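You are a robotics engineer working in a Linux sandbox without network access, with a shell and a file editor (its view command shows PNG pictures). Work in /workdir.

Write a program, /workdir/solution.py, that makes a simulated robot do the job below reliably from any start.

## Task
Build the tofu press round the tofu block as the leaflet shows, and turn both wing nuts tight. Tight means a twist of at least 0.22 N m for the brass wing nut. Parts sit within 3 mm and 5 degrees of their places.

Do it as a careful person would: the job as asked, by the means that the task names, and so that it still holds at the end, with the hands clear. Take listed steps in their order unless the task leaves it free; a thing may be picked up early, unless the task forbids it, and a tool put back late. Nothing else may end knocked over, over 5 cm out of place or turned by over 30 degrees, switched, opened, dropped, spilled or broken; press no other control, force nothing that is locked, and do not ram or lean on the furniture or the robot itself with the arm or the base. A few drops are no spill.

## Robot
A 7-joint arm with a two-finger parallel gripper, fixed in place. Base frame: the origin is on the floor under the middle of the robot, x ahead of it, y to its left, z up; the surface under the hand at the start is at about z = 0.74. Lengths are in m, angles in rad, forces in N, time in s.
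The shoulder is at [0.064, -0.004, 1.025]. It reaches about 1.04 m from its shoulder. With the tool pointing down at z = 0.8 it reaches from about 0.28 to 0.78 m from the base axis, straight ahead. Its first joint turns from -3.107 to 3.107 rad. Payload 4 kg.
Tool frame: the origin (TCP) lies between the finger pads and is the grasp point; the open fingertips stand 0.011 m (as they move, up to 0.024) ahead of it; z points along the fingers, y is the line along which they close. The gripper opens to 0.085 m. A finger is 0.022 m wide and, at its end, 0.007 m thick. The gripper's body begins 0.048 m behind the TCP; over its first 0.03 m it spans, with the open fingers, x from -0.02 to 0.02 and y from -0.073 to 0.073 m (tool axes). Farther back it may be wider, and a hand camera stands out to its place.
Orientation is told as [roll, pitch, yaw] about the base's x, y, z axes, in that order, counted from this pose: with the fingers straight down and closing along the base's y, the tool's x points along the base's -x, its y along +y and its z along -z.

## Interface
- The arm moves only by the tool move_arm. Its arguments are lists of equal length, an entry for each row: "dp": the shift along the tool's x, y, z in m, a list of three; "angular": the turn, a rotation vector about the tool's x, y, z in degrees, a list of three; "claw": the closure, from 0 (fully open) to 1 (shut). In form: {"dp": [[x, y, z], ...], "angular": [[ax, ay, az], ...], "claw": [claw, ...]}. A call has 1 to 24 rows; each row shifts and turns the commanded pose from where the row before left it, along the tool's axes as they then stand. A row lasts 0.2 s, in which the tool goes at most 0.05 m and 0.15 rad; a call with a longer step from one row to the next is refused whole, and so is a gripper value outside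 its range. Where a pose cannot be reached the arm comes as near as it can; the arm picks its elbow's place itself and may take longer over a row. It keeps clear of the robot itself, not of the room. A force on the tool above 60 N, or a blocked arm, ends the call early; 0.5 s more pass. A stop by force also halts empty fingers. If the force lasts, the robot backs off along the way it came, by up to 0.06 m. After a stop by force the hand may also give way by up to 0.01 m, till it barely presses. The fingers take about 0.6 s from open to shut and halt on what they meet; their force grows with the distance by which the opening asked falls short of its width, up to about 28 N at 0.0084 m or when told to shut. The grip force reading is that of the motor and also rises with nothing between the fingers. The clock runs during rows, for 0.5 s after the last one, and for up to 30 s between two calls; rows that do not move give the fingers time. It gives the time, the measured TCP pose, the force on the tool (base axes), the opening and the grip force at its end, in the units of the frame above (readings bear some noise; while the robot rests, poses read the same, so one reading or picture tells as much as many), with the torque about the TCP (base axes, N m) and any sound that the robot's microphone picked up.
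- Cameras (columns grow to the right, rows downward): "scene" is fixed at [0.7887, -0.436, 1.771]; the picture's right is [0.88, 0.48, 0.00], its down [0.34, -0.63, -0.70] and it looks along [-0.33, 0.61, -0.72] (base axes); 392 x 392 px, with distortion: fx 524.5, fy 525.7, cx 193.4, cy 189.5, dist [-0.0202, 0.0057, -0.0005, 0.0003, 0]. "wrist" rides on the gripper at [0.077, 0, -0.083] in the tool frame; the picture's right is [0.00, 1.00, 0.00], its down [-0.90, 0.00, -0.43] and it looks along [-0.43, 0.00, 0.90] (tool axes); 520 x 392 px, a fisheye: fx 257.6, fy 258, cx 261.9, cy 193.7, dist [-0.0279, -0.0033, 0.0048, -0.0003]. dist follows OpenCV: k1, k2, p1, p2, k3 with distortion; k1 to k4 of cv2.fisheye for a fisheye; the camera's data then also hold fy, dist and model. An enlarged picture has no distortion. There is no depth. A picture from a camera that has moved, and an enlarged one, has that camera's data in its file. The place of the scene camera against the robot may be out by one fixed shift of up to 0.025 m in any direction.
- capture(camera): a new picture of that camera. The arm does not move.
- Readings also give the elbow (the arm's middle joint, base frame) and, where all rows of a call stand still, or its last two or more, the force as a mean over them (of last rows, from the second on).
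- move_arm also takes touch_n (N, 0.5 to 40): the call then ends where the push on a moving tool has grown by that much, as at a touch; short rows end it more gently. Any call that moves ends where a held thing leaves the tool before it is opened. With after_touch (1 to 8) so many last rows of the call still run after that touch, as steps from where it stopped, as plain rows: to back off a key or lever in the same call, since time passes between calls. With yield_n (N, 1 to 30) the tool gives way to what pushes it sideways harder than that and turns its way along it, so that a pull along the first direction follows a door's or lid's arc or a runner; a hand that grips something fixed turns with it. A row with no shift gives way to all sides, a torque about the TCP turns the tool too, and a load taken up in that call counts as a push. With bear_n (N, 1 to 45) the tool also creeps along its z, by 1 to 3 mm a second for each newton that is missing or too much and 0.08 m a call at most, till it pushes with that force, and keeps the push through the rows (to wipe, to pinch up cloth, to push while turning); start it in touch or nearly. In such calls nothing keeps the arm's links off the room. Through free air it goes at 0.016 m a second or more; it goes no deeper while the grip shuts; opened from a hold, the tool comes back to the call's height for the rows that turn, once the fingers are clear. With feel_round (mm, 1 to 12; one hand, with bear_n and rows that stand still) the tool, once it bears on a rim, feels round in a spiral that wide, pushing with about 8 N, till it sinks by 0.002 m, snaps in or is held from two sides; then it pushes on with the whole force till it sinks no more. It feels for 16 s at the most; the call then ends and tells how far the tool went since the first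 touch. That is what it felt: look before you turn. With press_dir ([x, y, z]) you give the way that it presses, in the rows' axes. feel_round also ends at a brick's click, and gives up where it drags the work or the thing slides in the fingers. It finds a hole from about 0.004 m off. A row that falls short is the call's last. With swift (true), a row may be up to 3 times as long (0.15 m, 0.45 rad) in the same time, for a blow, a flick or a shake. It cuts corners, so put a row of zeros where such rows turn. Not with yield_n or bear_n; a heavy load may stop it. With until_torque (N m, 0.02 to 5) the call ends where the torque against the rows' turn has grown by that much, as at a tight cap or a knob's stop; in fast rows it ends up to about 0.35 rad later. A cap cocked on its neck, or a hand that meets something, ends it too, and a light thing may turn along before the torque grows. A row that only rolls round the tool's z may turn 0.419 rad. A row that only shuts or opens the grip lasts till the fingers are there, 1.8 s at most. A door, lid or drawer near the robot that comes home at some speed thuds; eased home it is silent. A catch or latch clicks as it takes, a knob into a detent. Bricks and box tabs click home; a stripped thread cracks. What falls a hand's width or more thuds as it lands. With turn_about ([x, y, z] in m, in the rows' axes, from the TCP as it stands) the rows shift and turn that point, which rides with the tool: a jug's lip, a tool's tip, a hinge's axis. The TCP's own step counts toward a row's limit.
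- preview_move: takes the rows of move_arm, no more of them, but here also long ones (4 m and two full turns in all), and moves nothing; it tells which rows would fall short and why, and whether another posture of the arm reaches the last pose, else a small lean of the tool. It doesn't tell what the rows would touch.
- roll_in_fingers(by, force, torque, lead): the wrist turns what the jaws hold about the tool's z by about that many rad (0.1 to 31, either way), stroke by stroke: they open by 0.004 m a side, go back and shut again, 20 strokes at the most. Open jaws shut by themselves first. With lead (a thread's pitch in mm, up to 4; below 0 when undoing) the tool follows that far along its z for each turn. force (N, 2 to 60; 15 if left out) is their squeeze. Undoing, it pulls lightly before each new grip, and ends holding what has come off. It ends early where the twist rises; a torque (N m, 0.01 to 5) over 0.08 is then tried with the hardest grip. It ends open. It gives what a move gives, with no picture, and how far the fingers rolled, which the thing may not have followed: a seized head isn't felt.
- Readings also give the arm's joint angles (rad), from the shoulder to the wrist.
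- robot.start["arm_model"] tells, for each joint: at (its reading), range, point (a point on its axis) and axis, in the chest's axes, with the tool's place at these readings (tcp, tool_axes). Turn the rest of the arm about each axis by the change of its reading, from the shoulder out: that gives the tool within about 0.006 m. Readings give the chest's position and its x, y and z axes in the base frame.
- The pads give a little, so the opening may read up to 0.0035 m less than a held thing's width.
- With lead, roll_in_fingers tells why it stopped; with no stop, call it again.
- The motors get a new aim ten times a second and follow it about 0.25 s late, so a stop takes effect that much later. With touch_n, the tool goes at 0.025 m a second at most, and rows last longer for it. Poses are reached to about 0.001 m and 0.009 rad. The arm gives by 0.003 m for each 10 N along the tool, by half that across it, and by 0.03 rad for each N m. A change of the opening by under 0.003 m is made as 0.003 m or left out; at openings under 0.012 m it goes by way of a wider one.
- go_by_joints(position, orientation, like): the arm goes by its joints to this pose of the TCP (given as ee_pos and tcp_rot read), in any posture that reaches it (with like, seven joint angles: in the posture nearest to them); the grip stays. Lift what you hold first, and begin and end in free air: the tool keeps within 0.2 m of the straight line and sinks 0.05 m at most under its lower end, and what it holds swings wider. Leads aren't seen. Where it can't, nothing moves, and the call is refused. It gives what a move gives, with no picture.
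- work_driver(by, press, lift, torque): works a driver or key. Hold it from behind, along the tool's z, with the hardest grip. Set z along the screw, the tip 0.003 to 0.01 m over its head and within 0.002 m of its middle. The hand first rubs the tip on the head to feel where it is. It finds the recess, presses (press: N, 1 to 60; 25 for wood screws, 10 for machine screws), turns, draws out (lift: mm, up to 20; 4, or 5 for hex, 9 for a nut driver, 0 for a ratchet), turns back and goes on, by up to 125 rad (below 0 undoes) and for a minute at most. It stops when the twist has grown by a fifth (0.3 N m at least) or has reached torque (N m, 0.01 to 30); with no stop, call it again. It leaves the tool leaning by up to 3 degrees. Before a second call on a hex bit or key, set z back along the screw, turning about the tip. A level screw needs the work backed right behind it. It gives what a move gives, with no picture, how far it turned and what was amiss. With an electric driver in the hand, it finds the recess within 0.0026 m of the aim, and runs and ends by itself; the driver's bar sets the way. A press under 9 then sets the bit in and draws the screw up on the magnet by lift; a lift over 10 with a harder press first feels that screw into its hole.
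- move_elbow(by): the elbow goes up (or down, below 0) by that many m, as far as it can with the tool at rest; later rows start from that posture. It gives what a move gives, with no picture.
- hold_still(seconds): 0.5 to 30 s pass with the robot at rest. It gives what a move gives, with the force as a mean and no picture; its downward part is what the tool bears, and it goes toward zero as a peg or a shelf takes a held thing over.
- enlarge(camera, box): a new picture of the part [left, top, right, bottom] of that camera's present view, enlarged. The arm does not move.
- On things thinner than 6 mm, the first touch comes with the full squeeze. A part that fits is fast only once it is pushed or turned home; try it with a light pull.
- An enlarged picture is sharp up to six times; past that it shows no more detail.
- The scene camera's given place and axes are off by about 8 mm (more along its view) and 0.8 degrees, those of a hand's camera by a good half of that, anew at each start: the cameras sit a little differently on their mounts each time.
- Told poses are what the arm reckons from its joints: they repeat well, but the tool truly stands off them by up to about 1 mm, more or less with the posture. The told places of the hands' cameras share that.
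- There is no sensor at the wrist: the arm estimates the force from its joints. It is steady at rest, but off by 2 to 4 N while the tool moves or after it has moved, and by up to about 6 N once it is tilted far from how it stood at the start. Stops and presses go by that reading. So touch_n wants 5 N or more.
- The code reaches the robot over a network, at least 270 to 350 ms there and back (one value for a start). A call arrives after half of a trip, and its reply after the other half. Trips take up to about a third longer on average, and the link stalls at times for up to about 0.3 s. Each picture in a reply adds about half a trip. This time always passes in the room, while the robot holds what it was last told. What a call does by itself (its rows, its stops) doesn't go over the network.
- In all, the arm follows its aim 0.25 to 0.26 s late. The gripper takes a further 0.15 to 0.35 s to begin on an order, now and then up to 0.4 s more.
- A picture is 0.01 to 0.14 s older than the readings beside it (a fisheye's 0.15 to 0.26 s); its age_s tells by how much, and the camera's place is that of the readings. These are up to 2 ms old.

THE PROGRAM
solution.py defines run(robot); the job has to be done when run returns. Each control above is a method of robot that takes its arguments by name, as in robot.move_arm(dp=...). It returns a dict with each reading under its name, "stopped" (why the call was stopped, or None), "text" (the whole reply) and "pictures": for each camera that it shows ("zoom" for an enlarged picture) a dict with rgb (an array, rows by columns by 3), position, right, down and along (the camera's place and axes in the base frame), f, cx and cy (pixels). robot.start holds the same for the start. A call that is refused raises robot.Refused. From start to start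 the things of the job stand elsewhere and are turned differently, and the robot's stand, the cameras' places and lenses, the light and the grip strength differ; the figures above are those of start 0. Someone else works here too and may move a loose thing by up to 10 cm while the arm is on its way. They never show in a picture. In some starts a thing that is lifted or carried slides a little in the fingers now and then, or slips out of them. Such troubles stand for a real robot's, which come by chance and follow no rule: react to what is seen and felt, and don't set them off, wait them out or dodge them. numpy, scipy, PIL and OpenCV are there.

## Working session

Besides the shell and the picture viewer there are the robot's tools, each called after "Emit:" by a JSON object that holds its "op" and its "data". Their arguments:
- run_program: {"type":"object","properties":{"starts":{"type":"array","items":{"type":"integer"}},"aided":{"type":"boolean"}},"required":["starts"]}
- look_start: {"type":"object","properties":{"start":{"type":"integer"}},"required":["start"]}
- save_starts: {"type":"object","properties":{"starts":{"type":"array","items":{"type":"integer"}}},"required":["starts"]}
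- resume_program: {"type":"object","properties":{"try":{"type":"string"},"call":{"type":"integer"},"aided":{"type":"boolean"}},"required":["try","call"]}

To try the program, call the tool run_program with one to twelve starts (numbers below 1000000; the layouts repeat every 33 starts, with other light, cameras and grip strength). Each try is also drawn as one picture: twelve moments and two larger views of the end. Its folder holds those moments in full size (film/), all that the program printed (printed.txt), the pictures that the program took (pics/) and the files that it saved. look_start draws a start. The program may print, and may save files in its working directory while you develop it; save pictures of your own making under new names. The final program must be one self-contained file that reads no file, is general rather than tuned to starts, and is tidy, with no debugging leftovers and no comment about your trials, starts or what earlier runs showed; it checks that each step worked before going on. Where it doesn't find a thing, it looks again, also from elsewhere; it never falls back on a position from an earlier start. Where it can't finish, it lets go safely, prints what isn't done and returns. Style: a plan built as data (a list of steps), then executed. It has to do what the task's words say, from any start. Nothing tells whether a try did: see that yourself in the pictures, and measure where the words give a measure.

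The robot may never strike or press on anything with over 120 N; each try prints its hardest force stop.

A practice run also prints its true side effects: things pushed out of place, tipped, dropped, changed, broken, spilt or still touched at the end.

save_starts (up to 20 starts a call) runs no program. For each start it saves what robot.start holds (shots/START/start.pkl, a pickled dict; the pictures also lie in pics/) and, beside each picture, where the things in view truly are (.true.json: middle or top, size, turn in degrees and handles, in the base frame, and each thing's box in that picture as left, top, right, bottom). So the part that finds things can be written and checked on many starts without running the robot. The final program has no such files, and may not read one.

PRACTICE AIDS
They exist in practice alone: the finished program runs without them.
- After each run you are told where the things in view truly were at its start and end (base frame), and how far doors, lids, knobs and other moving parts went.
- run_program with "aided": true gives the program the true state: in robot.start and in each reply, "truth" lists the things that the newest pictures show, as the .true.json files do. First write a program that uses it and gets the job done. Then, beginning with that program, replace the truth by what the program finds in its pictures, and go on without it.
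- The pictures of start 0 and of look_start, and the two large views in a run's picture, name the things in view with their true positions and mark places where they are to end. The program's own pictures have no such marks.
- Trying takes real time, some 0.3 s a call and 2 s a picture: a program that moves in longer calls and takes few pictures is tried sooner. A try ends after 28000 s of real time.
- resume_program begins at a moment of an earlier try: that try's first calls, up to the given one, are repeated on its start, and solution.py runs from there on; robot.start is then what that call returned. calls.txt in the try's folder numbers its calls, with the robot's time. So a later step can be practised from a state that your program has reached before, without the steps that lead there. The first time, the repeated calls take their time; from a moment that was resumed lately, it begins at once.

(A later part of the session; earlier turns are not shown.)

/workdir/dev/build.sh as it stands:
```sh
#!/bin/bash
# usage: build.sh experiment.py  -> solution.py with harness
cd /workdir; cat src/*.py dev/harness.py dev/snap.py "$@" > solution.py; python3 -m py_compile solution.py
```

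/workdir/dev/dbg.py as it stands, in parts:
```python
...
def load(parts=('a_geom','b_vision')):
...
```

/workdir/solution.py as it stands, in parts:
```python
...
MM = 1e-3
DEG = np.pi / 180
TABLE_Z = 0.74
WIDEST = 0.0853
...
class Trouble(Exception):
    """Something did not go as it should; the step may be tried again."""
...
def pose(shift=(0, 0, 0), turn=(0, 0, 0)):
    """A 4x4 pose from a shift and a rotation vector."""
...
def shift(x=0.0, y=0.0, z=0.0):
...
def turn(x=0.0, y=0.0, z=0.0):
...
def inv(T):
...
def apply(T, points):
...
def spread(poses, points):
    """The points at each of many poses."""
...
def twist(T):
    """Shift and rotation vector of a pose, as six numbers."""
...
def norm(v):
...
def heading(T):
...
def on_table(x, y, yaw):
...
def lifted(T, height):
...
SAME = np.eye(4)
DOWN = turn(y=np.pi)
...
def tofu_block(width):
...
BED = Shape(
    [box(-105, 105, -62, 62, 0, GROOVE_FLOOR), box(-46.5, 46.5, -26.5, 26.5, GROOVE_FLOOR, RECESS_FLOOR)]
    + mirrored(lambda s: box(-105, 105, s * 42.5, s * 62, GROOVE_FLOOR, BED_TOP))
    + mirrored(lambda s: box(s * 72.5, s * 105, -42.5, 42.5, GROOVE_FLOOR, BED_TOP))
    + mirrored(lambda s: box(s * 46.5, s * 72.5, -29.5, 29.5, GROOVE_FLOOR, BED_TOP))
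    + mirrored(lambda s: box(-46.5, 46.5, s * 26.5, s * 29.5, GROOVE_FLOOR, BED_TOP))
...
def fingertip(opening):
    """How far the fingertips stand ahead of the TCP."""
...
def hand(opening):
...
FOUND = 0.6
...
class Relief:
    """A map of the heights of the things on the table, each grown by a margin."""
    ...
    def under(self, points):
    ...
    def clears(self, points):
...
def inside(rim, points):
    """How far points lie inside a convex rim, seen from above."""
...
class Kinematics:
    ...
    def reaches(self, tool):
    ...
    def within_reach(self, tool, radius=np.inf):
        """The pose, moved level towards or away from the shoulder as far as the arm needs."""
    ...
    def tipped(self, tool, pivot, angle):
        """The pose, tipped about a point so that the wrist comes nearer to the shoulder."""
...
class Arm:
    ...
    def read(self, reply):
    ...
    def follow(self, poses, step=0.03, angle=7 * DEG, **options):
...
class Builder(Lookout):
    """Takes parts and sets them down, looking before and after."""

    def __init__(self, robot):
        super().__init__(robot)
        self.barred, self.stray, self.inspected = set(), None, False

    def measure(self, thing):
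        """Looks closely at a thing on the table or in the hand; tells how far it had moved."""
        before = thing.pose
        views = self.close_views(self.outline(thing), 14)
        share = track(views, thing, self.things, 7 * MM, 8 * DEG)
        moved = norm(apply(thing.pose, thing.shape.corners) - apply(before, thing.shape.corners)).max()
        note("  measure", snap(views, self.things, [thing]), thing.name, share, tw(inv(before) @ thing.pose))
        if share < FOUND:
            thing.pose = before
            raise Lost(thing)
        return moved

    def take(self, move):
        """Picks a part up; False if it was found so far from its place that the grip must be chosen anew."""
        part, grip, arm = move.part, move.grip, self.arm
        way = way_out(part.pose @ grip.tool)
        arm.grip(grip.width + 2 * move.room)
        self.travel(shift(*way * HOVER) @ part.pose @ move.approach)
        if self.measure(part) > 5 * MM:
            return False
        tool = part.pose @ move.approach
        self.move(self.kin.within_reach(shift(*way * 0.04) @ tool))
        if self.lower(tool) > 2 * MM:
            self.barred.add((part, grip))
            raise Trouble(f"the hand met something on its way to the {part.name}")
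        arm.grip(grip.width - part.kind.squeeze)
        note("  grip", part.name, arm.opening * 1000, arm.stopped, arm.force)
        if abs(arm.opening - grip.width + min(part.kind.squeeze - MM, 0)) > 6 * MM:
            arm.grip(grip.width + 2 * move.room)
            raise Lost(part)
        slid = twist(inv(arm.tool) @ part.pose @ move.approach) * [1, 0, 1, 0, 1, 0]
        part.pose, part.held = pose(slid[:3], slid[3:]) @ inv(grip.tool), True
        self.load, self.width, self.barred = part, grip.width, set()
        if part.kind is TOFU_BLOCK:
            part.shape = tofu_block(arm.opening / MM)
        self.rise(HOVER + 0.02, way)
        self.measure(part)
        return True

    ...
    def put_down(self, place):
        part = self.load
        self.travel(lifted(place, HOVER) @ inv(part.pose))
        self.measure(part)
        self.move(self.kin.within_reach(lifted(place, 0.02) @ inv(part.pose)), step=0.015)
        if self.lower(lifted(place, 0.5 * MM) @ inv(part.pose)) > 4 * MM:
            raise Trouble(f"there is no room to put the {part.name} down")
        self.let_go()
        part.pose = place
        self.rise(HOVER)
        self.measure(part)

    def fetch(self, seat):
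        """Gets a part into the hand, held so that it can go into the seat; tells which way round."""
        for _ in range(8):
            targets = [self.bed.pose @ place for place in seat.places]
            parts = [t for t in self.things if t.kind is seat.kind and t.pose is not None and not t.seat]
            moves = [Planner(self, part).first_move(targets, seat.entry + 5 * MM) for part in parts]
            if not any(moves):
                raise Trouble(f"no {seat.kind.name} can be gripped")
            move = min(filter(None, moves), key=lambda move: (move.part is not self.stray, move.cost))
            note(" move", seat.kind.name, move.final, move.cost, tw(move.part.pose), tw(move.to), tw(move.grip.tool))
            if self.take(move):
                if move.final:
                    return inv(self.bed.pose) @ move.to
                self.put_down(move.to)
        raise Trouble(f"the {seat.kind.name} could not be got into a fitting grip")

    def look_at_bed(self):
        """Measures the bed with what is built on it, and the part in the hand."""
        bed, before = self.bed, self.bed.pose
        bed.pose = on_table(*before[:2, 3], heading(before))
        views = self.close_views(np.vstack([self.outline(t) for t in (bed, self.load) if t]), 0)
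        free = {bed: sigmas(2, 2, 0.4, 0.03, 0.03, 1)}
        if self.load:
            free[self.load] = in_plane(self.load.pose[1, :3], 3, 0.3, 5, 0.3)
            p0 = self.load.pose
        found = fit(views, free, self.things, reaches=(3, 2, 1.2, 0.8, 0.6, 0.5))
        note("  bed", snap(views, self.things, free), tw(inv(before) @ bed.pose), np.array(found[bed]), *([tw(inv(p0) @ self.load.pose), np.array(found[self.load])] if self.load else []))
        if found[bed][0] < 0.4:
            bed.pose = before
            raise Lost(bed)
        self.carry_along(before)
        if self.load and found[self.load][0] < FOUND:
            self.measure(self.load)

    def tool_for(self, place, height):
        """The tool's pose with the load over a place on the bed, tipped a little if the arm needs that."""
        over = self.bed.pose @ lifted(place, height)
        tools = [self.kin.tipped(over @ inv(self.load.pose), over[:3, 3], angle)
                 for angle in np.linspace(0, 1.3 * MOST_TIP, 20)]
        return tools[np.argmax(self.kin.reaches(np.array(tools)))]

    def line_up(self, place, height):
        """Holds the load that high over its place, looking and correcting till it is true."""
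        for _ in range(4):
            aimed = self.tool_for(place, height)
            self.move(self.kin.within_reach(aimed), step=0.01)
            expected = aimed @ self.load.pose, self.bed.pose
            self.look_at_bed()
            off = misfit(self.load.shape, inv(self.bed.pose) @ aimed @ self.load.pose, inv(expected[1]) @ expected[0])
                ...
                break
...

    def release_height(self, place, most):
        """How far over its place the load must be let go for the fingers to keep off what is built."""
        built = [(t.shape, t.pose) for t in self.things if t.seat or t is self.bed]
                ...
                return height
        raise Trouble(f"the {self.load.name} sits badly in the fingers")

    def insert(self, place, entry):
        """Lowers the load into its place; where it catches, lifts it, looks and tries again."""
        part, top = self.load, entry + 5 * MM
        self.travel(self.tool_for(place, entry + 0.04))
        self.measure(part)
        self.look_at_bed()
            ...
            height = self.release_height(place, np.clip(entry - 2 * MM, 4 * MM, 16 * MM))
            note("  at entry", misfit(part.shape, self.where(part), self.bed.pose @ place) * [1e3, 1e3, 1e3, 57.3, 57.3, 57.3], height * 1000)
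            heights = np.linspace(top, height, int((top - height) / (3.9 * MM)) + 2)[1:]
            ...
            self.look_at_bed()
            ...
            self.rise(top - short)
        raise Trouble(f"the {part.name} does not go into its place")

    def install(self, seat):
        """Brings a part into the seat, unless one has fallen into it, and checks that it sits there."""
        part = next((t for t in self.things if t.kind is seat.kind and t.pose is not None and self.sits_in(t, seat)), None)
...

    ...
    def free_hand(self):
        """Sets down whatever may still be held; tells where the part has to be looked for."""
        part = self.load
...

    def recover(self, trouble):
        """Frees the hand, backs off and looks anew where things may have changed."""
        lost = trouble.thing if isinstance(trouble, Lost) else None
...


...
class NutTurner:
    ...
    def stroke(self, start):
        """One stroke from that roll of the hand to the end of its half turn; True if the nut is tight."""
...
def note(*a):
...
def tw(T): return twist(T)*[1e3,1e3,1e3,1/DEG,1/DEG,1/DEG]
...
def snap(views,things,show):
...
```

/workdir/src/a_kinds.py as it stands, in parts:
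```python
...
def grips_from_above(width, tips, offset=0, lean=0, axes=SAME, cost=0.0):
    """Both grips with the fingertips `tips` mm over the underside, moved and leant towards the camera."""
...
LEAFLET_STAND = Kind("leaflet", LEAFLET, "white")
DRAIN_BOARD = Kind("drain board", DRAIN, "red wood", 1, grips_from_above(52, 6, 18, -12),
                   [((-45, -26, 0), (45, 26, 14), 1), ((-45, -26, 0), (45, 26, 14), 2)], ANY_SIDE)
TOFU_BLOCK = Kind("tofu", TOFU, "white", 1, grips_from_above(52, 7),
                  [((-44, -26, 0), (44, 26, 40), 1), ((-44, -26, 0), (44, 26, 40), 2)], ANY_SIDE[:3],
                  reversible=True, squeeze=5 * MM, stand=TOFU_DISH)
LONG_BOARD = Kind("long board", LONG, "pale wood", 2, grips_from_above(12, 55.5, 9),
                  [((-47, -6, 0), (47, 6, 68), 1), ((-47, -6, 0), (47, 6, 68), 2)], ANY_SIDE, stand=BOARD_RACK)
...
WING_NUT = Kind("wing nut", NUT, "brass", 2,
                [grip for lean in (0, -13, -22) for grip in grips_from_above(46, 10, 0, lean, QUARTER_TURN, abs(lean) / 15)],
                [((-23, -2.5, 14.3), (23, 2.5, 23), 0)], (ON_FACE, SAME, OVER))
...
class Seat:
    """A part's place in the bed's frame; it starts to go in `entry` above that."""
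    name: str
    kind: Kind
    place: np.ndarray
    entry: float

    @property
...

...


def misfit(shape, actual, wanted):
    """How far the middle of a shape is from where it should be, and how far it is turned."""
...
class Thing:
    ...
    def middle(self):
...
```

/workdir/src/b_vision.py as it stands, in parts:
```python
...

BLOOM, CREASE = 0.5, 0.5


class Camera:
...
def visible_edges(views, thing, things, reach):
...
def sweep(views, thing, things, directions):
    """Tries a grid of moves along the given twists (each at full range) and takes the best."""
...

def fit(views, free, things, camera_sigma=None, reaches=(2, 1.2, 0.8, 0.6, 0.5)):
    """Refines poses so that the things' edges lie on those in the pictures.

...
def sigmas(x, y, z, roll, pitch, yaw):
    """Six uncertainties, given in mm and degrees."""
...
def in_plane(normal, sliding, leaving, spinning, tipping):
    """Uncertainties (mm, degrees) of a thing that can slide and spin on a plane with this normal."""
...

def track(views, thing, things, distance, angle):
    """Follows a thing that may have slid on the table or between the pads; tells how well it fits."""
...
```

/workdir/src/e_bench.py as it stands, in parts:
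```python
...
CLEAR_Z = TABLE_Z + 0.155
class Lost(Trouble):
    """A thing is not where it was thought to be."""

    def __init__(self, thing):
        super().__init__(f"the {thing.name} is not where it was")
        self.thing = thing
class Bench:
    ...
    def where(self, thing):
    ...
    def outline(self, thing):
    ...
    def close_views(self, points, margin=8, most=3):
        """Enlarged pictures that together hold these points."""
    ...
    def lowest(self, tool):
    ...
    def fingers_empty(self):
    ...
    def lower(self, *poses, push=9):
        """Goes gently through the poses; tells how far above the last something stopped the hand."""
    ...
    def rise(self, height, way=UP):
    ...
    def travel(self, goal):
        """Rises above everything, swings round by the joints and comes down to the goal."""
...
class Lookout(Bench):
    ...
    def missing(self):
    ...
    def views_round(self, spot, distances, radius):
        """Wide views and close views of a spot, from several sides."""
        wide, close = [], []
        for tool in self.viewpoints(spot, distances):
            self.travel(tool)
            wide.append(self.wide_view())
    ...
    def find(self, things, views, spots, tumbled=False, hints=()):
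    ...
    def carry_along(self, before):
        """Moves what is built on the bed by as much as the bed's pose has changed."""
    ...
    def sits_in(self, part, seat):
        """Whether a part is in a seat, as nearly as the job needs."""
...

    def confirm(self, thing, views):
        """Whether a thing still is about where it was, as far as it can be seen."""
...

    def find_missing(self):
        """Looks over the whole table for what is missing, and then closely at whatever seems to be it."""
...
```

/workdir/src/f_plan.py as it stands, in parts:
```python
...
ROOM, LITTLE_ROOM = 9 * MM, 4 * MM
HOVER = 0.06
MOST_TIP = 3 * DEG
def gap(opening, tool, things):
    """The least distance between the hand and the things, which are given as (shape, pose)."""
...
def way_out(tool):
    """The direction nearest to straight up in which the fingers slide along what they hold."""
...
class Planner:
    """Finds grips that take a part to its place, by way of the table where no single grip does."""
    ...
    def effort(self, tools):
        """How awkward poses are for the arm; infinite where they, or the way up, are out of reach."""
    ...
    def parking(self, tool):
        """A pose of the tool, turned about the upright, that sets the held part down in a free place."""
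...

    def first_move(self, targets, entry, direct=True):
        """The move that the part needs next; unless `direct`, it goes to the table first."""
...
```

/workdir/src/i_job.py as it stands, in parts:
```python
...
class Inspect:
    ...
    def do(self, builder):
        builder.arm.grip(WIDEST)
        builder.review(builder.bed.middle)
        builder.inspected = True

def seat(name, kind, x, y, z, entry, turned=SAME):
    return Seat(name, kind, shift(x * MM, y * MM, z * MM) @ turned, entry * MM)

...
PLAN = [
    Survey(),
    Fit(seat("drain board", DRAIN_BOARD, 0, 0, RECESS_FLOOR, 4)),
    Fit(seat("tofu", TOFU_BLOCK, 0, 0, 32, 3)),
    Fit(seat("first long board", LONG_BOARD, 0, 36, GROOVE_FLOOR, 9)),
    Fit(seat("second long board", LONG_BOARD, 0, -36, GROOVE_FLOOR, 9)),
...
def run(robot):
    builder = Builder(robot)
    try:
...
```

View /tmp/a.png

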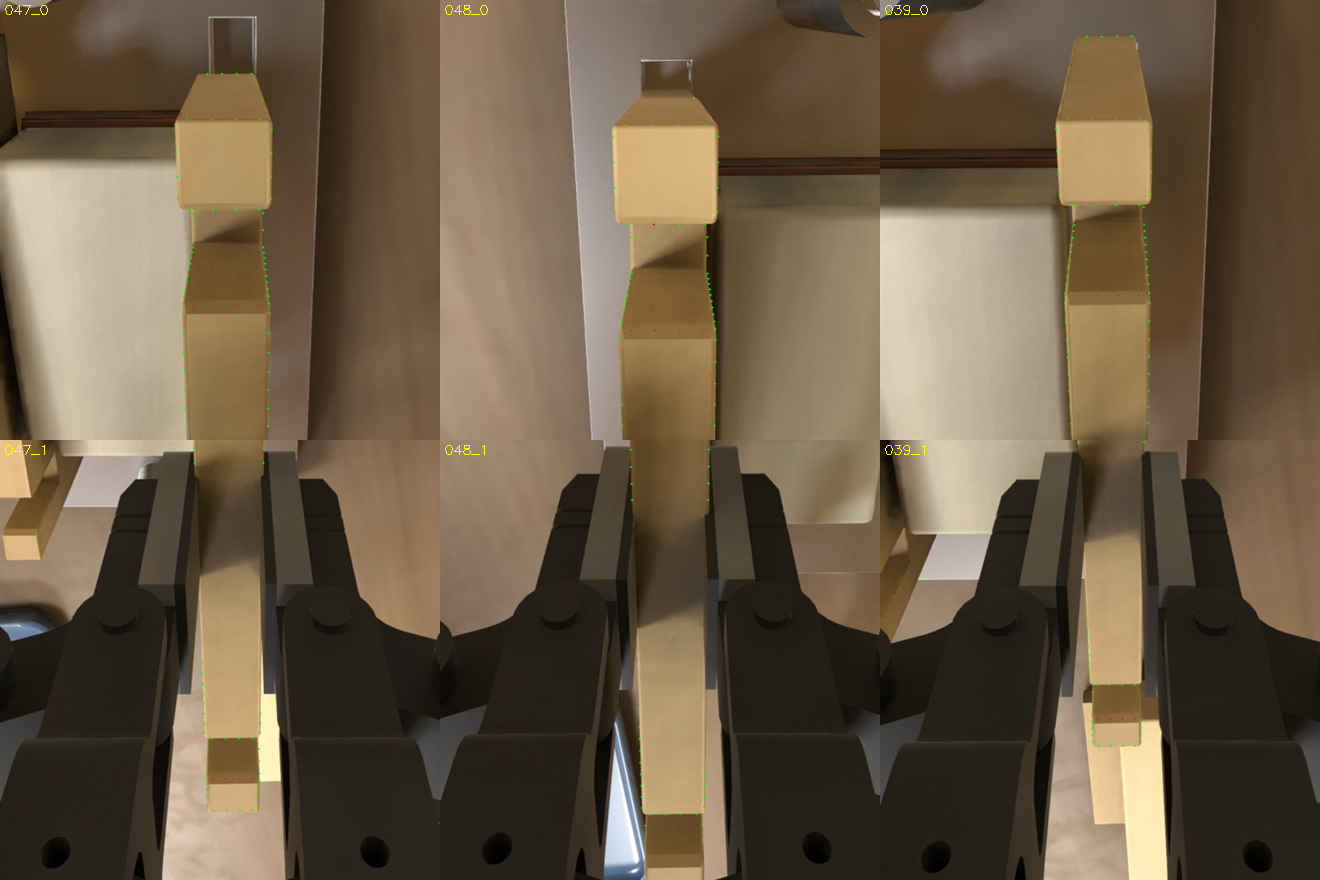

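```bash
cd /workdir; python3 - <<'E'
p='src/a_kinds.py'; s=open(p).read()
s=s.replace("grips_from_above(52, 6, 18, -12)","grips_from_above(52, 5, 18, -15)").replace("grips_from_above(12, 55.5, 9)","grips_from_above(12, 53, 9)")
s=s.replace('''    """A part's place in the bed's frame; it starts to go in `entry` above that."""
    name: str
    kind: Kind
    place: np.ndarray
    entry: float
''','''    """A part's place in the bed's frame; it starts to go in `entry` above that, one end first if `snug`."""
    name: str
    kind: Kind
    place: np.ndarray
    entry: float
    snug: bool = False
''')
open(p,'w').write(s)

p='src/e_bench.py'; s=open(p).read()
a=s.index("    def confirm(self"); b=s.index("    def find_missing")
s=s[:a]+'''    def hidden(self, thing, views):
        """Whether the views show too little of a thing to judge it by."""
        shown, whole = (sum(e.lengths[e.outline].sum() for e in visible_edges(views, thing, things, MM))
                        for things in (self.things, [thing]))
        return shown < 0.3 * max(whole, len(views) * norm(thing.shape.size))

    def confirm(self, thing, views):
        """Whether a loose thing still is about where it was."""
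        before = thing.pose
        share = fit(views, {thing: in_plane(before[2, :3], 2, 0.3, 2, 0.1)}, self.things, reaches=WIDE_REACH)[thing][0]
        note("  confirm", thing.name, share, tw(inv(before) @ thing.pose))
        if thing is self.bed:
            self.carry_along(before)
        return share > (FOUND if thing.kind.grips else 0.4)

    def confirm_seated(self, part, views):
        """Whether a fitted part is seen in its seat, and not better somewhere beside or above it."""
        x, y, z, roll, pitch, yaw = np.diag(sigmas(6, 6, 7, 8, 5, 20 if part.kind is WING_NUT else 6))
        before, results = part.pose, []
        for directions in ([], [z, pitch], [z, roll, y], [x, y, yaw]):
            part.pose = before
            if directions:
                sweep(views, part, self.things, directions)
            share = fit(views, {part: sigmas(1.5, 1.5, 1.5, 2, 2, 2)}, self.things)[part][0]
            results.append((share - 0.05 * bool(directions), part.pose))
        share, part.pose = max(results, key=lambda result: result[0])
        note("  seated", part.name, np.array([r[0] for r in results]), tw(inv(self.bed.pose) @ part.pose))
        good = share > FOUND and self.sits_in(part, part.seat)
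        if good and part.kind is not WING_NUT:
            part.pose = before
        return good

    def review(self, spot, distances=(0.33, 0.3, 0.33, 0.3)):
        """Looks at a place from several sides and brings the poses of the things there up to date."""
        wide, close = self.views_round(np.r_[spot[:2], TABLE_Z + 0.04], distances, 0.1)
        views, near = wide + close, self.spots[norm(self.spots[:, :2] - spot[:2]) < 0.26]
        self.find(self.missing(), views, near, True)
        doubted = {}
        for thing in self.things:
            if thing.pose is None or norm(thing.middle[:2] - spot[:2]) > 0.22 or self.hidden(thing, views):
                continue
            if self.confirm_seated(thing, views) if thing.seat else self.confirm(thing, views):
                continue
            if thing is self.bed:
                before = thing.pose
                self.find([thing], views, near, hints={thing: before})
                thing.pose = before if thing.pose is None else thing.pose
                self.carry_along(before)
            else:
                doubted[thing] = thing.pose
        for thing in doubted:
            thing.pose = None
        if doubted:
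            self.find(self.missing(), views, near, True, doubted)
        for thing, before in doubted.items():
            if thing.pose is None and not thing.kind.grips:
                thing.pose = before
            if thing.seat and (thing.pose is None or not self.sits_in(thing, thing.seat)):
                thing.seat = None
        note("  review", snap(wide[:1] + close, self.things, self.things))

'''+s[b:]
open(p,'w').write(s)

p='src/b_vision.py'; s=open(p).read()
s=s.replace("BLOOM, CREASE = 0.5, 0.5\n","BLOOM, CREASE = 0.5, 0.5\nWIDE_REACH = (3, 2, 1.2, 0.8, 0.6, 0.5)\n")
s=s.replace("reaches=(2, 1.2, 0.8, 0.6, 0.5)):","reaches=WIDE_REACH[1:]):")
a=s.index("def track(")
s=s[:a]+'''def track(views, thing, things, otherwise=None):
    """Follows a thing that may have slid on the table or between the pads; tells how well it fits.

    `otherwise` is another pose that it may have, with any small turn.
    """
    first, normal, second = thing.pose[:3, :3] if thing.held else thing.pose[[0, 2, 1], :3]
    before, sigma, zero = thing.pose, in_plane(normal, 4, 0.3, 5, 0.3), np.zeros(3)
    results = [(fit(views, {thing: sigma}, things)[thing][0], thing.pose)]
    for distance, angle in ((6 * MM, 7 * DEG), (13 * MM, 14 * DEG)):
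        thing.pose = before
        sweep(views, thing, things, [np.r_[first * distance, zero], np.r_[second * distance, zero],
                                     np.r_[zero, normal * angle]])
        results.append((fit(views, {thing: sigma}, things)[thing][0] - 4 * distance, thing.pose))
    thing.pose = before if otherwise is None else otherwise
    share = fit(views, {thing: sigmas(2, 2, 2, 5, 5, 5)}, things, reaches=WIDE_REACH)[thing][0]
    results.append((share - 0.12 * (otherwise is None), thing.pose))
    share, thing.pose = max(results, key=lambda result: result[0])
    return share
'''
open(p,'w').write(s)

p='src/f_plan.py'; s=open(p).read()
s=s.replace('''    def first_move(self''','''    def stroke(self, random):
        """Start and end of a level stroke of the shut fingertips that pushes or draws the part into the open."""
        part, options = self.part, []
        points, top = apply(part.pose, part.shape.points), Relief([part], 0)
        for angle in np.arange(16) * np.pi / 8:
            way = np.array([np.cos(angle), np.sin(angle), 0])
            ahead = points + np.array([0.01, 0.025, 0.045])[:, None, None] * way
            blocked = np.clip(self.bare_relief.under(ahead) - ahead[..., 2], 0, 0.02).mean() / (0.5 * MM)
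            blocked += 2 * (inside(self.rim, part.middle + 0.04 * way) < min(0, inside(self.rim, part.middle)))
            line = part.middle - np.arange(0, 0.12, MM)[:, None] * way
            edge = line[max(np.flatnonzero(top.under(line) > TABLE_Z), default=0)]
            heights = np.arange(points[:, 2].min() + 3 * MM, top.under(edge + 2 * MM * way) - 3 * MM, 4 * MM)
            starts = [(np.r_[(edge - 0.016 * way)[:2], z], 0.05, 30 * (z - heights[0])) for z in heights]
            starts.append((np.r_[part.middle[:2], top.under(part.middle) - 3 * MM], 0.035, 1.5))
            for (tips, length, cost), roll in itertools.product(starts, np.arange(4) * np.pi / 2):
                start = shift(*tips) @ turn(z=angle + roll) @ DOWN @ shift(z=-fingertip(0))
                tools = np.array([shift(*way * length * t) @ start for t in np.linspace(0, 1, 5)])
                if tips[2] > TABLE_Z + 2 * MM and self.bare_relief.clears(spread(tools, hand(0).points)).all():
                    options.append((blocked + cost + self.effort(tools).max() / 3 + random.random(), start, tools[-1]))
        cost, *stroke = min(options, key=lambda option: option[0], default=(np.inf,))
        if cost == np.inf:
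            raise Lost(part, "can be neither gripped nor pushed")
        return stroke

    def first_move(self''')
open(p,'w').write(s)
p='src/e_bench.py'; s=open(p).read()
s=s.replace('''    def __init__(self, thing):
        super().__init__(f"the {thing.name} is not where it was")''','''    def __init__(self, thing, how="is not where it was"):
        super().__init__(f"the {thing.name} {how}")''')
open(p,'w').write(s)
p='src/i_job.py'; s=open(p).read()
s=s.replace('''def seat(name, kind, x, y, z, entry, turned=SAME):
    return Seat(name, kind, shift(x * MM, y * MM, z * MM) @ turned, entry * MM)''','''def seat(name, kind, x, y, z, entry, turned=SAME, snug=False):
    return Seat(name, kind, shift(x * MM, y * MM, z * MM) @ turned, entry * MM, snug)''')
s=s.replace("RECESS_FLOOR, 4))","RECESS_FLOOR, 4, snug=True))").replace("GROOVE_FLOOR, 9))","GROOVE_FLOOR, 8, snug=True))")
s=s.replace("builder = Builder(robot)","builder = Builder(robot, [step.seat for step in PLAN if isinstance(step, Fit)])")
open(p,'w').write(s)
E
cat > src/g_hands.py <<'E'


# ---------------------------------------------------------------- taking, putting down and fitting

END_DIP, END_PLAY = 3.2 * MM, 2.5 * MM


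class Handler(Lookout):
    """Takes parts and sets them down, looking before and after."""

    def __init__(self, robot):
        super().__init__(robot)
        self.barred = set()

    def measure(self, thing, otherwise=None):
        """Looks closely at a thing on the table or in the hand; tells how far it had moved."""
        before = thing.pose
        views = self.close_views(self.outline(thing), 14)
        share = track(views, thing, self.things, otherwise)
        moved = norm(apply(thing.pose, thing.shape.corners) - apply(before, thing.shape.corners)).max()
        note("  measure", snap(views, self.things, [thing]), thing.name, share, tw(inv(before) @ thing.pose))
        if share < FOUND:
            thing.pose = before
            raise Lost(thing)
        return moved

    def take(self, move):
        """Picks a part up; False if it was found so far from its place that the grip must be chosen anew."""
        part, grip, arm = move.part, move.grip, self.arm
        way = way_out(part.pose @ move.approach)
        arm.grip(grip.width + 2 * move.room)
        self.travel(shift(*way * HOVER) @ part.pose @ move.approach)
        if self.measure(part) > 5 * MM:
            return False
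        tool, part.seat = part.pose @ move.approach, None
        self.move(self.kin.within_reach(shift(*way * 0.04) @ tool))
        if self.lower(tool) > 2 * MM:
            self.barred.add((part, grip))
            raise Lost(part, "cannot be reached that way")
        arm.grip(grip.width - part.kind.squeeze)
        note("  grip", part.name, arm.opening * 1000, arm.stopped, arm.force)
        if abs(arm.opening - grip.width + min(part.kind.squeeze - MM, 0)) > 6 * MM:
            arm.grip(grip.width + 2 * move.room)
            self.barred.add((part, grip))
            raise Lost(part, "is not between the fingers")
        slid = twist(inv(arm.tool) @ tool) * [1, 0, 1, 0, 1, 0]
        part.pose, unmoved = (pose(slid[:3], slid[3:]) @ inv(T) for T in (grip.tool, move.approach))
        part.held, self.load, self.width, self.barred = True, part, grip.width, set()
        if part.kind is TOFU_BLOCK and grip.width > 45 * MM:
            part.shape = tofu_block(arm.opening / MM)
        self.rise(HOVER + 0.02, way)
        self.measure(part, None if np.allclose(part.pose, unmoved) else unmoved)
        return True

    def let_go(self, room=ROOM):
        part = self.load
        part.pose, part.shape, part.held, self.load = self.where(part), part.kind.shape, False, None
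        self.arm.grip(max(self.width, self.arm.opening) + 2 * room)

    def put_down(self, place):
        part = self.load
        self.travel(lifted(place, HOVER) @ inv(part.pose))
        for height in (0.02, 0.008):
            self.measure(part)
            self.move(self.kin.within_reach(lifted(place, height) @ inv(part.pose)), step=0.015)
        if self.lower(lifted(place, 0.3 * MM) @ inv(part.pose)) > 5 * MM:
            raise Trouble(f"there is no room to put the {part.name} down")
        self.let_go()
        part.pose = place
        self.rise(HOVER)
        self.measure(part)

    def shove(self, part):
        """Moves a part that cannot be gripped a little way with the fingertips."""
        start, end = Planner(self, part).stroke(self.random)
        note(" shove", part.name, tw(part.pose), tw(start), tw(end))
        self.arm.grip(0)
        self.travel(lifted(start, HOVER))
        if self.measure(part) < 5 * MM:
            self.move(lifted(start, 0.03))
            short = self.lower(start, push=6)
            self.arm.follow([lifted(end, max(short - MM, 0))], step=4 * MM, touch_n=12)
            part.seat, self.barred = None, set()
            raise Lost(part, "had to be pushed free")

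    def free_hand(self):
        """Sets down whatever may still be held; tells where the part has to be looked for."""
        part = self.load
        if not self.fingers_empty():
            self.rise(HOVER)
            tool = Planner(self, part).parking(self.arm.tool)
            self.travel(lifted(tool, 0.04))
            self.lower(tool, push=6)
        self.let_go()
        spot, part.pose = part.middle, None
        return spot

    def recover(self, trouble):
        """Frees the hand, backs off and looks anew where things may have changed."""
        lost = trouble.thing if isinstance(trouble, Lost) else None
        spots = [lost.middle if lost and lost.pose is not None and not lost.held else self.arm.tool[:3, 3]]
        if self.load:
            spots.insert(0, self.free_hand())
        if self.lowest(self.arm.tool) < CLEAR_Z:
            self.rise(HOVER)
        if self.rim is not None:
            self.review(spots[0])
            if norm(spots[-1][:2] - spots[0][:2]) > 0.1:
                self.review(spots[-1])
            self.find_missing()


class Builder(Handler):
    """Fits parts into the seats on the bed."""

    def __init__(self, robot, seats):
        super().__init__(robot)
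        self.seats, self.order, self.inspected = seats, [seat.kind for seat in seats], False

    def occupant(self, seat):
        return next((t for t in self.things if t.seat is seat), None)

    def loose(self, kind):
        """The parts of a kind that are not fitted; one that lies on the bed or has tumbled comes alone."""
        parts = [t for t in self.things if t.kind is kind and t.pose is not None and not t.seat]
        tumbled = [t for t in parts if t.pose[2, :3] @ kind.rests[0][2, :3] < 0.9 and t.kind is not WING_NUT]
        return [t for t in parts if self.on_bed(t)] or tumbled or parts

    def on_bed(self, part):
        points = apply(inv(self.bed.pose) @ part.pose, part.shape.points)
        return (abs(points[:, :2]) < BED.high[:2] - 5 * MM).all(1).any()

    def advance(self, parts, seat, direct=True):
        """Makes the next move of one of the parts; tells its place on the bed if it is now held ready for that."""
        targets = [self.bed.pose @ place for place in seat.places]
        moves = [Planner(self, part).first_move(targets, seat.entry + 5 * MM, direct) for part in parts]
        if not any(moves):
            return self.shove(self.random.choice(parts))
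        move = min(filter(None, moves), key=lambda move: move.cost)
        note(" move", move.part.name, move.final, move.cost, move.room * 1000, tw(move.part.pose), tw(move.to), tw(move.grip.tool))
        if self.take(move):
            return inv(self.bed.pose) @ move.to if move.final else self.put_down(move.to)

    def fetch(self, seat):
        """Clears the way to a seat and gets a part into the hand for it; tells which way round it goes in."""
        for _ in range(20):
            stage, parts = self.order.index(seat.kind), self.loose(seat.kind)
            on_top = [t for t in self.things if t.kind.grips and t.pose is not None and self.on_bed(t)
                      and (not t.seat or self.order.index(t.kind) > stage)]
            if not parts or any(t.tight for t in on_top):
                raise Trouble(f"there is no {seat.kind.name} to be had")
            if on_top and on_top != parts[:1]:
                part = max(on_top, key=lambda t: self.outline(t)[:, 2].max() + (not t.seat and t not in parts))
                self.advance([part], self.seats[self.order.index(part.kind)], direct=False)
            elif (place := self.advance(parts, seat)) is not None:
                return place
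        raise Trouble(f"the {seat.kind.name} could not be got into a fitting grip")

    def look_at_bed(self):
        """Measures the bed with what is built on it, and the part in the hand."""
        bed, before = self.bed, self.bed.pose
        bed.pose = on_table(*before[:2, 3], heading(before))
        views = self.close_views(np.vstack([self.outline(t) for t in (bed, self.load)]), 0)
        free = {bed: sigmas(2, 2, 0.4, 0.03, 0.03, 1), self.load: in_plane(self.load.pose[1, :3], 3, 0.3, 5, 0.3)}
        p0 = self.load.pose
        found = fit(views, free, self.things, reaches=WIDE_REACH)
        note("  bed", snap(views, self.things, free), tw(inv(before) @ bed.pose), np.array(found[bed]), tw(inv(p0) @ self.load.pose), np.array(found[self.load]))
        if found[bed][0] < 0.4:
            bed.pose = before
            raise Lost(bed)
        self.carry_along(before)
        if found[self.load][0] < 0.8:
            self.measure(self.load)

    def tool_for(self, place, height):
        """The tool's pose with the load over a place on the bed, tipped a little if the arm needs that."""
        over = self.bed.pose @ lifted(place, height)
        tools = [self.kin.tipped(over @ inv(self.load.pose), over[:3, 3], angle)
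                 for angle in np.linspace(0, 1.3 * MOST_TIP, 20)]
        return tools[np.argmax(self.kin.reaches(np.array(tools)))]

    def line_up(self, place, height):
        """Holds the load that high over its place, looking and correcting till it is true."""
        for _ in range(4):
            aimed = self.tool_for(place, height)
            self.move(self.kin.within_reach(aimed), step=0.01)
            expected = aimed @ self.load.pose, self.bed.pose
            self.look_at_bed()
            off = misfit(self.load.shape, inv(self.bed.pose) @ aimed @ self.load.pose, inv(expected[1]) @ expected[0])
            if norm(off[:3]) + norm(off[3:]) * norm(self.load.shape.size) / 2 < 1.6 * MM:
                break
        self.move(self.tool_for(place, height), step=0.003)

    def release_height(self, seat, place):
        """How far over its place the load must be let go for the fingers to keep off what is built."""
        built = [(t.shape, t.pose) for t in self.things if t.seat or t is self.bed]
        least = seat.entry - 0.5 * MM if seat.snug else 0.7 * MM
        for height in np.arange(least, np.clip(seat.entry / 3, least + 2.5 * MM, 0.02), 0.5 * MM):
            if gap(self.width + 6 * MM, self.tool_for(place, height), built) > 1.2 * MM:
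                return height
        raise Trouble(f"the {self.load.name} sits badly in the fingers")

    def insert(self, seat, place):
        """Lowers the load into its place; where it catches, lifts it, looks and tries again.

        In a snug seat the front end dips in short of the recess's end, and then slides up to that.
        """
        part, top = self.load, seat.entry + 5 * MM + END_DIP * seat.snug
        front = np.sign(part.pose[0, 0]) * seat.snug
        dipped = place @ shift(-front * END_PLAY) @ turn(y=front * END_DIP / part.shape.high[0])
        self.travel(self.tool_for(dipped, seat.entry + 0.04))
        self.measure(part)
        self.look_at_bed()
        for aside in np.array([(0, 0), (0, 0), (0, 1), (0, -1), (1, 0), (-1, 0)]) * MM:
            aim = dipped @ shift(*aside)
            self.line_up(aim, top)
            height = self.release_height(seat, aim)
            note("  at entry", misfit(part.shape, self.where(part), self.bed.pose @ aim) * [1e3, 1e3, 1e3, 57.3, 57.3, 57.3], height * 1000)
            heights = np.linspace(top, height, int((top - height) / (3.9 * MM)) + 2)[1:]
            short = self.lower(*[self.tool_for(aim, h) for h in heights])
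            self.look_at_bed()
            off = misfit(part.shape, self.where(part), self.bed.pose @ aim)
            note("  down", short * 1000, off * [1e3, 1e3, 1e3, 57.3, 57.3, 57.3], self.arm.force)
            if (off[2] - front * off[4] * part.shape.high[0] < height + np.clip(seat.entry / 3, 2.2 * MM, 4 * MM)
                    and norm(off[3:]) < 4 * DEG):
                if seat.snug:
                    slide = (self.bed.pose @ place)[:3, 0] * front * (END_PLAY + 1.5 * MM)
                    self.arm.follow([shift(*slide) @ self.arm.aim], step=MM, touch_n=7)
                return
            self.rise(top - short)
        raise Trouble(f"the {part.name} does not go into its place")

    def install(self, seat):
        """Brings a part into the seat, unless one has fallen into it, and checks that it sits there."""
        part = next((t for t in self.loose(seat.kind) if self.sits_in(t, seat)), None)
        if not part:
            place, part = self.fetch(seat), self.load
            self.insert(seat, place)
            self.let_go(3 * MM)
            part.pose = self.bed.pose @ place
            self.rise(0.05)
        part.seat, part.tight, self.inspected = seat, False, False
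        self.review(self.bed.middle, (0.27, 0.27, 0.27))
        if not part.seat:
            print(f"The {part.name} does not sit right yet.")
E
python3 - <<'E'
p='/workdir/src/e_bench.py'; s=open(p).read()
s=s.replace('''        wide, close = [], []
        for tool in self.viewpoints''','''        wide, close = [], []
        self.arm.grip(WIDEST)
        for tool in self.viewpoints''')
open(p,'w').write(s)
p='/workdir/src/i_job.py'; s=open(p).read()
s=s.replace("        builder.arm.grip(WIDEST)\n        builder.review","        builder.review")
open(p,'w').write(s)
E
dev/build.sh; python3 -m pyflakes solution.py 2>&1 | head
```

```text
python3.13: No module named pyflakes
```

Emit:
{"op": "run_program", "data": {"starts": [6], "aided": true}}

```text
start 6: the program ran to its end; ended at 2198 s after 1043 calls; force stops 0; side effects: none; picture: runs/032_start6/film.png
truly, at the start (base frame, m): steel press bed middle [0.473, 0.082, 0.805], turned -84.0 degrees; slatted drain board middle [0.639, 0.156, 0.747], turned 147.0 degrees; firm tofu block middle [0.408, -0.16, 0.765], turned -117.0 degrees; long side board middle [0.562, 0.329, 0.78], turned -99.0 degrees; long side board middle [0.612, 0.321, 0.78], turned -99.0 degrees; short end board middle [0.464, 0.345, 0.776], turned -99.0 degrees; short end board middle [0.513, 0.337, 0.776], turned -99.0 degrees; press lid middle [0.49, -0.417, 0.755], turned -92.0 degrees; dark cross bar middle [0.666, -0.321, 0.747], turned 146.0 degrees; brass wing nut middle [0.332, 0.092, 0.749], turned 101.0 degrees; brass wing nut middle [0.318, 0.329, 0.749], turned -97.0 degrees; blue tofu dish middle [0.408, -0.16, 0.745], turned -114.0 degrees
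truly, at the end (base frame, m): steel press bed middle [0.473, 0.082, 0.805], turned -84.0 degrees; long side board middle [0.509, 0.085, 0.788], turned -84.0 degrees; long side board middle [0.437, 0.078, 0.788], turned -84.0 degrees; short end board middle [0.478, 0.027, 0.792], turned -174.0 degrees; short end board middle [0.468, 0.135, 0.792], turned -174.0 degrees; press lid middle [0.474, 0.08, 0.828], turned 96.0 degrees; dark cross bar middle [0.474, 0.081, 0.851], turned -85.0 degrees; brass wing nut middle [0.556, -0.474, 0.748], turned -123.0 degrees; brass wing nut middle [0.6, -0.3, 0.748], turned -23.0 degrees; blue tofu dish middle [0.408, -0.16, 0.745], turned -114.0 degrees; leaflet middle [0.834, 0.057, 0.873], turned -84.0 degrees
While fitting the drain board: the drain board slipped out of the fingers.
While fitting the tofu: the tofu is not where it was.
While fitting the first wing nut: the wing nut slipped out of the fingers.
While fitting the first wing nut: the wing nut is not where it was.
While fitting the first wing nut: the wing nut is not where it was.
While fitting the first wing nut: the wing nut is not where it was.
While fitting the first wing nut: the wing nut slipped out of the fingers.
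While fitting the first wing nut: the wing nut slipped out of the fingers.
While fitting the first wing nut: the wing nut slipped out of the fingers.
While fitting the first wing nut: the wing nut slipped out of the fingers.
Not done: fitting the first wing nut; tightening the first wing nut; fitting the second wing nut; tightening the second wing nut; checking the finished press.
```

```bash
cd /workdir; grep -v "cand\|sighting\|  confirm \|  bed \|  review" runs/032_start6/note.txt | awk '/STEP fitting the drain/{f=1} f' | awk '/STEP fitting the first wing/{exit} {print}' | grep -v "  measure.* 1.0 \|  measure.* 0.9" | cut -c1-150
```

```text
STEP fitting the drain board 45
 move drain board False 8.02 9.0 [639.16, 155.28, 738.55, 0.04, -0.11, -32.54] [630.0, 120.0, 740.0, 0.0, 0.0, 0.0] [-0.0, 0.0, 27.51, 180.0, 0.0, 0.0
  measure #2 drain board 0.84 [0.15, -0.29, 1.05, -0.07, 0.53, -0.0]
  grip drain board 51.6 None [1.47, -1.63, -1.57]
  measure #3 drain board 0.86 [0.07, 0.4, -0.12, -0.02, -0.34, -0.07]
  measure #5 drain board 0.85 [0.22, -0.03, 0.18, -0.06, -0.24, 0.06]
  measure #6 drain board 0.86 [-0.81, -0.68, -0.27, 0.0, -0.1, 0.18]
 move drain board True 0.53 9.0 [629.19, 119.32, 739.73, 0.0, -0.1, 0.18] [472.94, 80.67, 757.69, 0.12, 0.15, 95.59] [12.69, -0.0, 24.81, 178.46, -0.0
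  measure #7 drain board 0.85 [-1.35, -0.3, -0.06, -0.03, -0.07, -0.27]
  grip drain board 51.6 None [0.91, -0.32, 0.16]
TROUBLE the drain board slipped out of the fingers 78
  found drain board 2.18 [628.56, 121.33, 739.55, 0.22, -0.08, -172.04]
STEP fitting the drain board 101
 move drain board True 0.52 9.0 [628.55, 121.33, 739.53, 0.24, -0.09, -172.04] [472.72, 80.46, 757.54, -0.19, 0.09, -84.4] [-12.69, 0.0, 24.81, -0.0, 
  measure #9 drain board 0.86 [0.17, -0.18, -0.04, 0.0, 0.15, -0.19]
  grip drain board 51.6 None [-0.24, 0.09, -0.39]
  measure #15 drain board 0.88 [0.53, -0.01, -0.77, -0.02, -0.56, 0.07]
  at entry [0.65, -0.04, 11.9, -0.09, -0.25, 0.14] 3.5
  down 0.0 [-0.62, 0.35, 3.76, -0.15, 0.22, -0.01] [0.35, -0.52, -0.71]
  seated drain board [0.87, 0.82, 0.82, 0.82] [-0.05, -0.15, 17.66, -0.93, 0.12, 0.09]
STEP fitting the tofu 151
 move tofu True 0.27 9.0 [407.53, -161.64, 744.66, 0.03, -0.13, -117.38] [472.59, 81.22, 771.72, -0.05, -0.01, -84.51] [-0.0, 0.0, 27.51, 0.0, 180.0, 
  grip tofu 46.8 None [-0.66, -0.05, 1.23]
  measure #19 tofu 0.51 [-2.9, -0.19, -16.51, -0.02, 3.6, 0.13]
TROUBLE the tofu is not where it was 164
  lower stopped stopped in row 9: the force on the tool changed by as much as was asked; the commanded pose now lies on the row's line, as far along a
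  found tofu 1.94 [619.44, -120.26, 739.35, 0.23, 0.02, 2.97]
STEP fitting the tofu 213
 move tofu True 0.19 9.0 [619.62, -120.69, 739.33, 0.24, 0.04, 2.6] [472.59, 81.22, 771.72, -0.01, 0.06, 95.49] [0.0, -0.0, 27.51, -180.0, 0.0, 0.0]
  grip tofu 47.2 None [0.23, -1.76, 0.45]
  measure #23 tofu 0.84 [0.41, 0.49, -0.45, 0.03, 0.53, 0.02]
  at entry [-0.24, 0.44, 8.0, -0.28, 0.13, -0.15] 0.7
  down 0.0 [-0.65, -0.19, 0.71, 0.24, -0.37, -0.05] [-0.16, 0.24, -1.38]
  seated tofu [0.79, 0.74, 0.74, 0.74] [0.92, 1.07, 29.73, 0.27, -1.72, 179.94]
  found tofu 1.4 [473.3, 80.16, 770.86, -0.09, 0.02, -84.7]
STEP fitting the first long board 262
 move long board True 0.24 9.0 [561.55, 328.97, 744.65, 0.4, -0.27, -99.23] [508.69, 84.34, 753.9, -0.12, 0.05, -84.57] [-9.0, 0.0, 77.27, 0.0, 180.0,
  grip long board 12.0 None [1.55, -0.85, 1.66]
  at entry [0.35, 0.13, 15.94, -0.07, -0.24, 0.27] 7.5
  down 0.0 [0.06, -0.0, 7.51, -0.24, -0.31, 0.23] [0.06, -0.98, -0.29]
  seated tofu [0.79, 0.73, 0.76, 0.74] [1.14, 0.55, 31.27, 0.62, 0.55, -0.2]
  seated long board [0.82, 0.75, 0.75, 0.77] [0.03, 36.07, 13.49, 0.19, -0.06, -0.09]
STEP fitting the second long board 309
 move long board True 0.28 9.0 [610.55, 319.71, 745.09, 0.18, 0.04, 80.7] [436.73, 77.74, 753.85, 0.02, 0.12, 95.48] [9.0, -0.0, 77.27, -180.0, 0.0, 0
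  grip long board 12.0 None [-0.71, -0.06, 0.31]
  at entry [-0.58, 0.05, 15.74, 0.18, -0.08, -0.19] 7.5
  down 0.0 [-0.33, -0.03, 7.19, 0.19, -0.01, -0.31] [-1.9, 0.88, -0.97]
  seated tofu [0.81, 0.75, 0.76, 0.76] [1.34, 0.56, 31.48, -0.04, -0.1, -0.3]
  seated long board [0.75, 0.71, 0.71, 0.7] [-0.09, -35.65, 13.75, 0.47, 0.91, -179.61]
  seated long board [0.79, 0.75, 0.74, 0.74] [0.19, 36.62, 13.76, 0.85, -0.23, -0.0]
STEP fitting the first short board 356
 move short board True 0.23 9.0 [463.54, 344.92, 744.74, 0.03, 0.04, -99.49] [477.74, 27.5, 761.85, -0.16, -0.08, -174.55] [-20.05, 0.0, 67.74, 0.0, 1
  grip short board 12.0 None [-0.21, -1.21, 0.24]
  at entry [0.27, -0.39, 66.09, -0.01, -0.26, 0.15] 9.2
  lower stopped stopped in row 13: the force on the tool changed by as much as was asked; the commanded pose now lies on the row's line, as far along 
  down 19.7 [-0.71, 0.41, 28.87, 0.2, -0.24, -0.14] [-0.9, 0.2, 1.1]
  at entry [0.31, -0.16, 65.46, 0.09, -0.04, 0.16] 9.2
  down 0.0 [0.31, -0.34, 9.54, -0.05, 0.02, -0.11] [-0.46, 3.69, 1.4]
  seated tofu [0.78, 0.75, 0.76, 0.73] [1.05, 0.52, 32.08, 0.57, 0.11, -0.04]
  seated long board [0.71, 0.67, 0.66, 0.69] [0.6, -36.11, 13.32, -0.08, 0.36, -179.88]
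  seated long board [0.73, 0.68, 0.67, 0.67] [0.72, 35.8, 13.55, 0.05, -0.37, -0.08]
  seated short board [0.77, 0.72, 0.72, 0.72] [53.61, 0.36, 21.68, -0.58, 0.75, -89.94]
STEP fitting the second short board 406
 move short board True 0.28 9.0 [512.73, 336.69, 744.84, -0.41, -0.36, 80.84] [467.65, 134.93, 761.54, -0.09, 0.04, 5.41] [20.05, -0.0, 67.74, -179.01
  grip short board 12.0 None [-0.65, -0.78, -0.21]
  at entry [-0.52, -0.47, 66.22, -0.05, 0.08, 0.31] 9.2
  lower stopped stopped in row 13: the force on the tool changed by as much as was asked; the commanded pose now lies on the row's line, as far along 
  down 20.39 [0.08, 0.64, 29.55, 0.16, -0.06, -0.2] [-1.6, 0.6, 2.0]
  at entry [-0.75, -0.27, 66.03, 0.22, -0.08, -0.04] 9.2
  down 0.0 [-0.12, 0.31, 8.96, 0.29, 0.46, -0.02] [0.7, -0.7, 0.39]
  seated tofu [0.84, 0.76, 0.79, 0.79] [1.15, 0.25, 31.92, -0.4, -0.01, 0.04]
  seated long board [0.74, 0.68, 0.69, 0.7] [0.8, -36.55, 14.35, 0.35, -0.04, -179.9]
  seated long board [0.77, 0.72, 0.68, 0.68] [0.3, 35.75, 14.44, 0.19, -0.14, 0.17]
  seated short board [0.88, 0.83, 0.83, 0.83] [-53.49, -0.57, 21.64, 0.2, 0.31, 90.25]
  seated short board [0.85, 0.8, 0.8, 0.77] [55.36, -0.13, 21.55, 0.7, -0.34, -89.67]
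STEP fitting the lid 456
 move lid True 0.22 9.0 [489.86, -418.67, 740.16, -0.1, 0.11, -92.12] [472.79, 81.1, 812.69, -0.01, 0.1, 95.42] [0.0, -0.0, 35.98, -180.0, 0.0, 0.0]
  grip lid 22.0 None [-1.25, -0.69, 0.72]
  at entry [-0.13, 0.09, 14.22, -0.16, 0.12, -0.09] 0.7
  down 0.0 [0.25, 0.43, 1.58, -0.11, -0.18, -0.05] [0.39, 0.24, -0.1]
  seated lid [0.77, 0.71, 0.72, 0.72] [1.28, 0.27, 72.76, 0.21, 1.22, -179.94]
  seated long board [0.79, 0.74, 0.74, 0.74] [0.71, -36.78, 13.71, 0.17, -0.33, -179.92]
  seated long board [0.86, 0.82, 0.82, 0.82] [0.59, 36.13, 13.18, 0.21, -0.45, -0.02]
  seated short board [0.9, 0.85, 0.84, 0.84] [-53.36, -0.42, 21.46, 0.19, 0.1, 90.13]
  seated short board [0.88, 0.83, 0.81, 0.83] [54.07, -0.49, 21.39, -0.39, 0.53, -89.83]
STEP fitting the cross bar 506
 move cross bar True 0.38 9.0 [666.0, -321.68, 739.93, -0.22, -0.13, -33.91] [472.94, 81.2, 843.82, 0.05, 0.1, 95.46] [0.0, -0.0, 26.6, -180.0, 0.0, 0
  grip cross bar 28.0 None [-0.88, -1.18, 0.6]
  at entry [-0.39, -0.06, 31.99, -0.06, 0.05, -0.24] 0.7
  down 0.0 [-0.07, 0.2, 0.79, -0.03, 0.1, -0.17] [-2.1, -2.24, -0.91]
  seated cross bar [0.87, 0.82, 0.86, 0.85] [1.07, 1.0, 103.66, -0.28, -2.03, 179.86]
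  seated lid [0.86, 0.69, 0.69, 0.75] [0.99, 0.47, 74.71, 0.58, -4.76, 179.9]
  seated long board [0.74, 0.7, 0.69, 0.73] [0.95, -36.47, 14.48, 0.67, -0.28, -179.92]
  seated long board [0.8, 0.75, 0.75, 0.75] [0.47, 35.31, 12.75, -0.67, -0.35, -0.07]
  seated short board [0.91, 0.86, 0.86, 0.86] [-53.07, -0.13, 21.94, -0.06, -0.16, 90.06]
  seated short board [0.89, 0.84, 0.78, 0.84] [53.88, -0.61, 21.84, -0.55, 0.5, -89.85]
```

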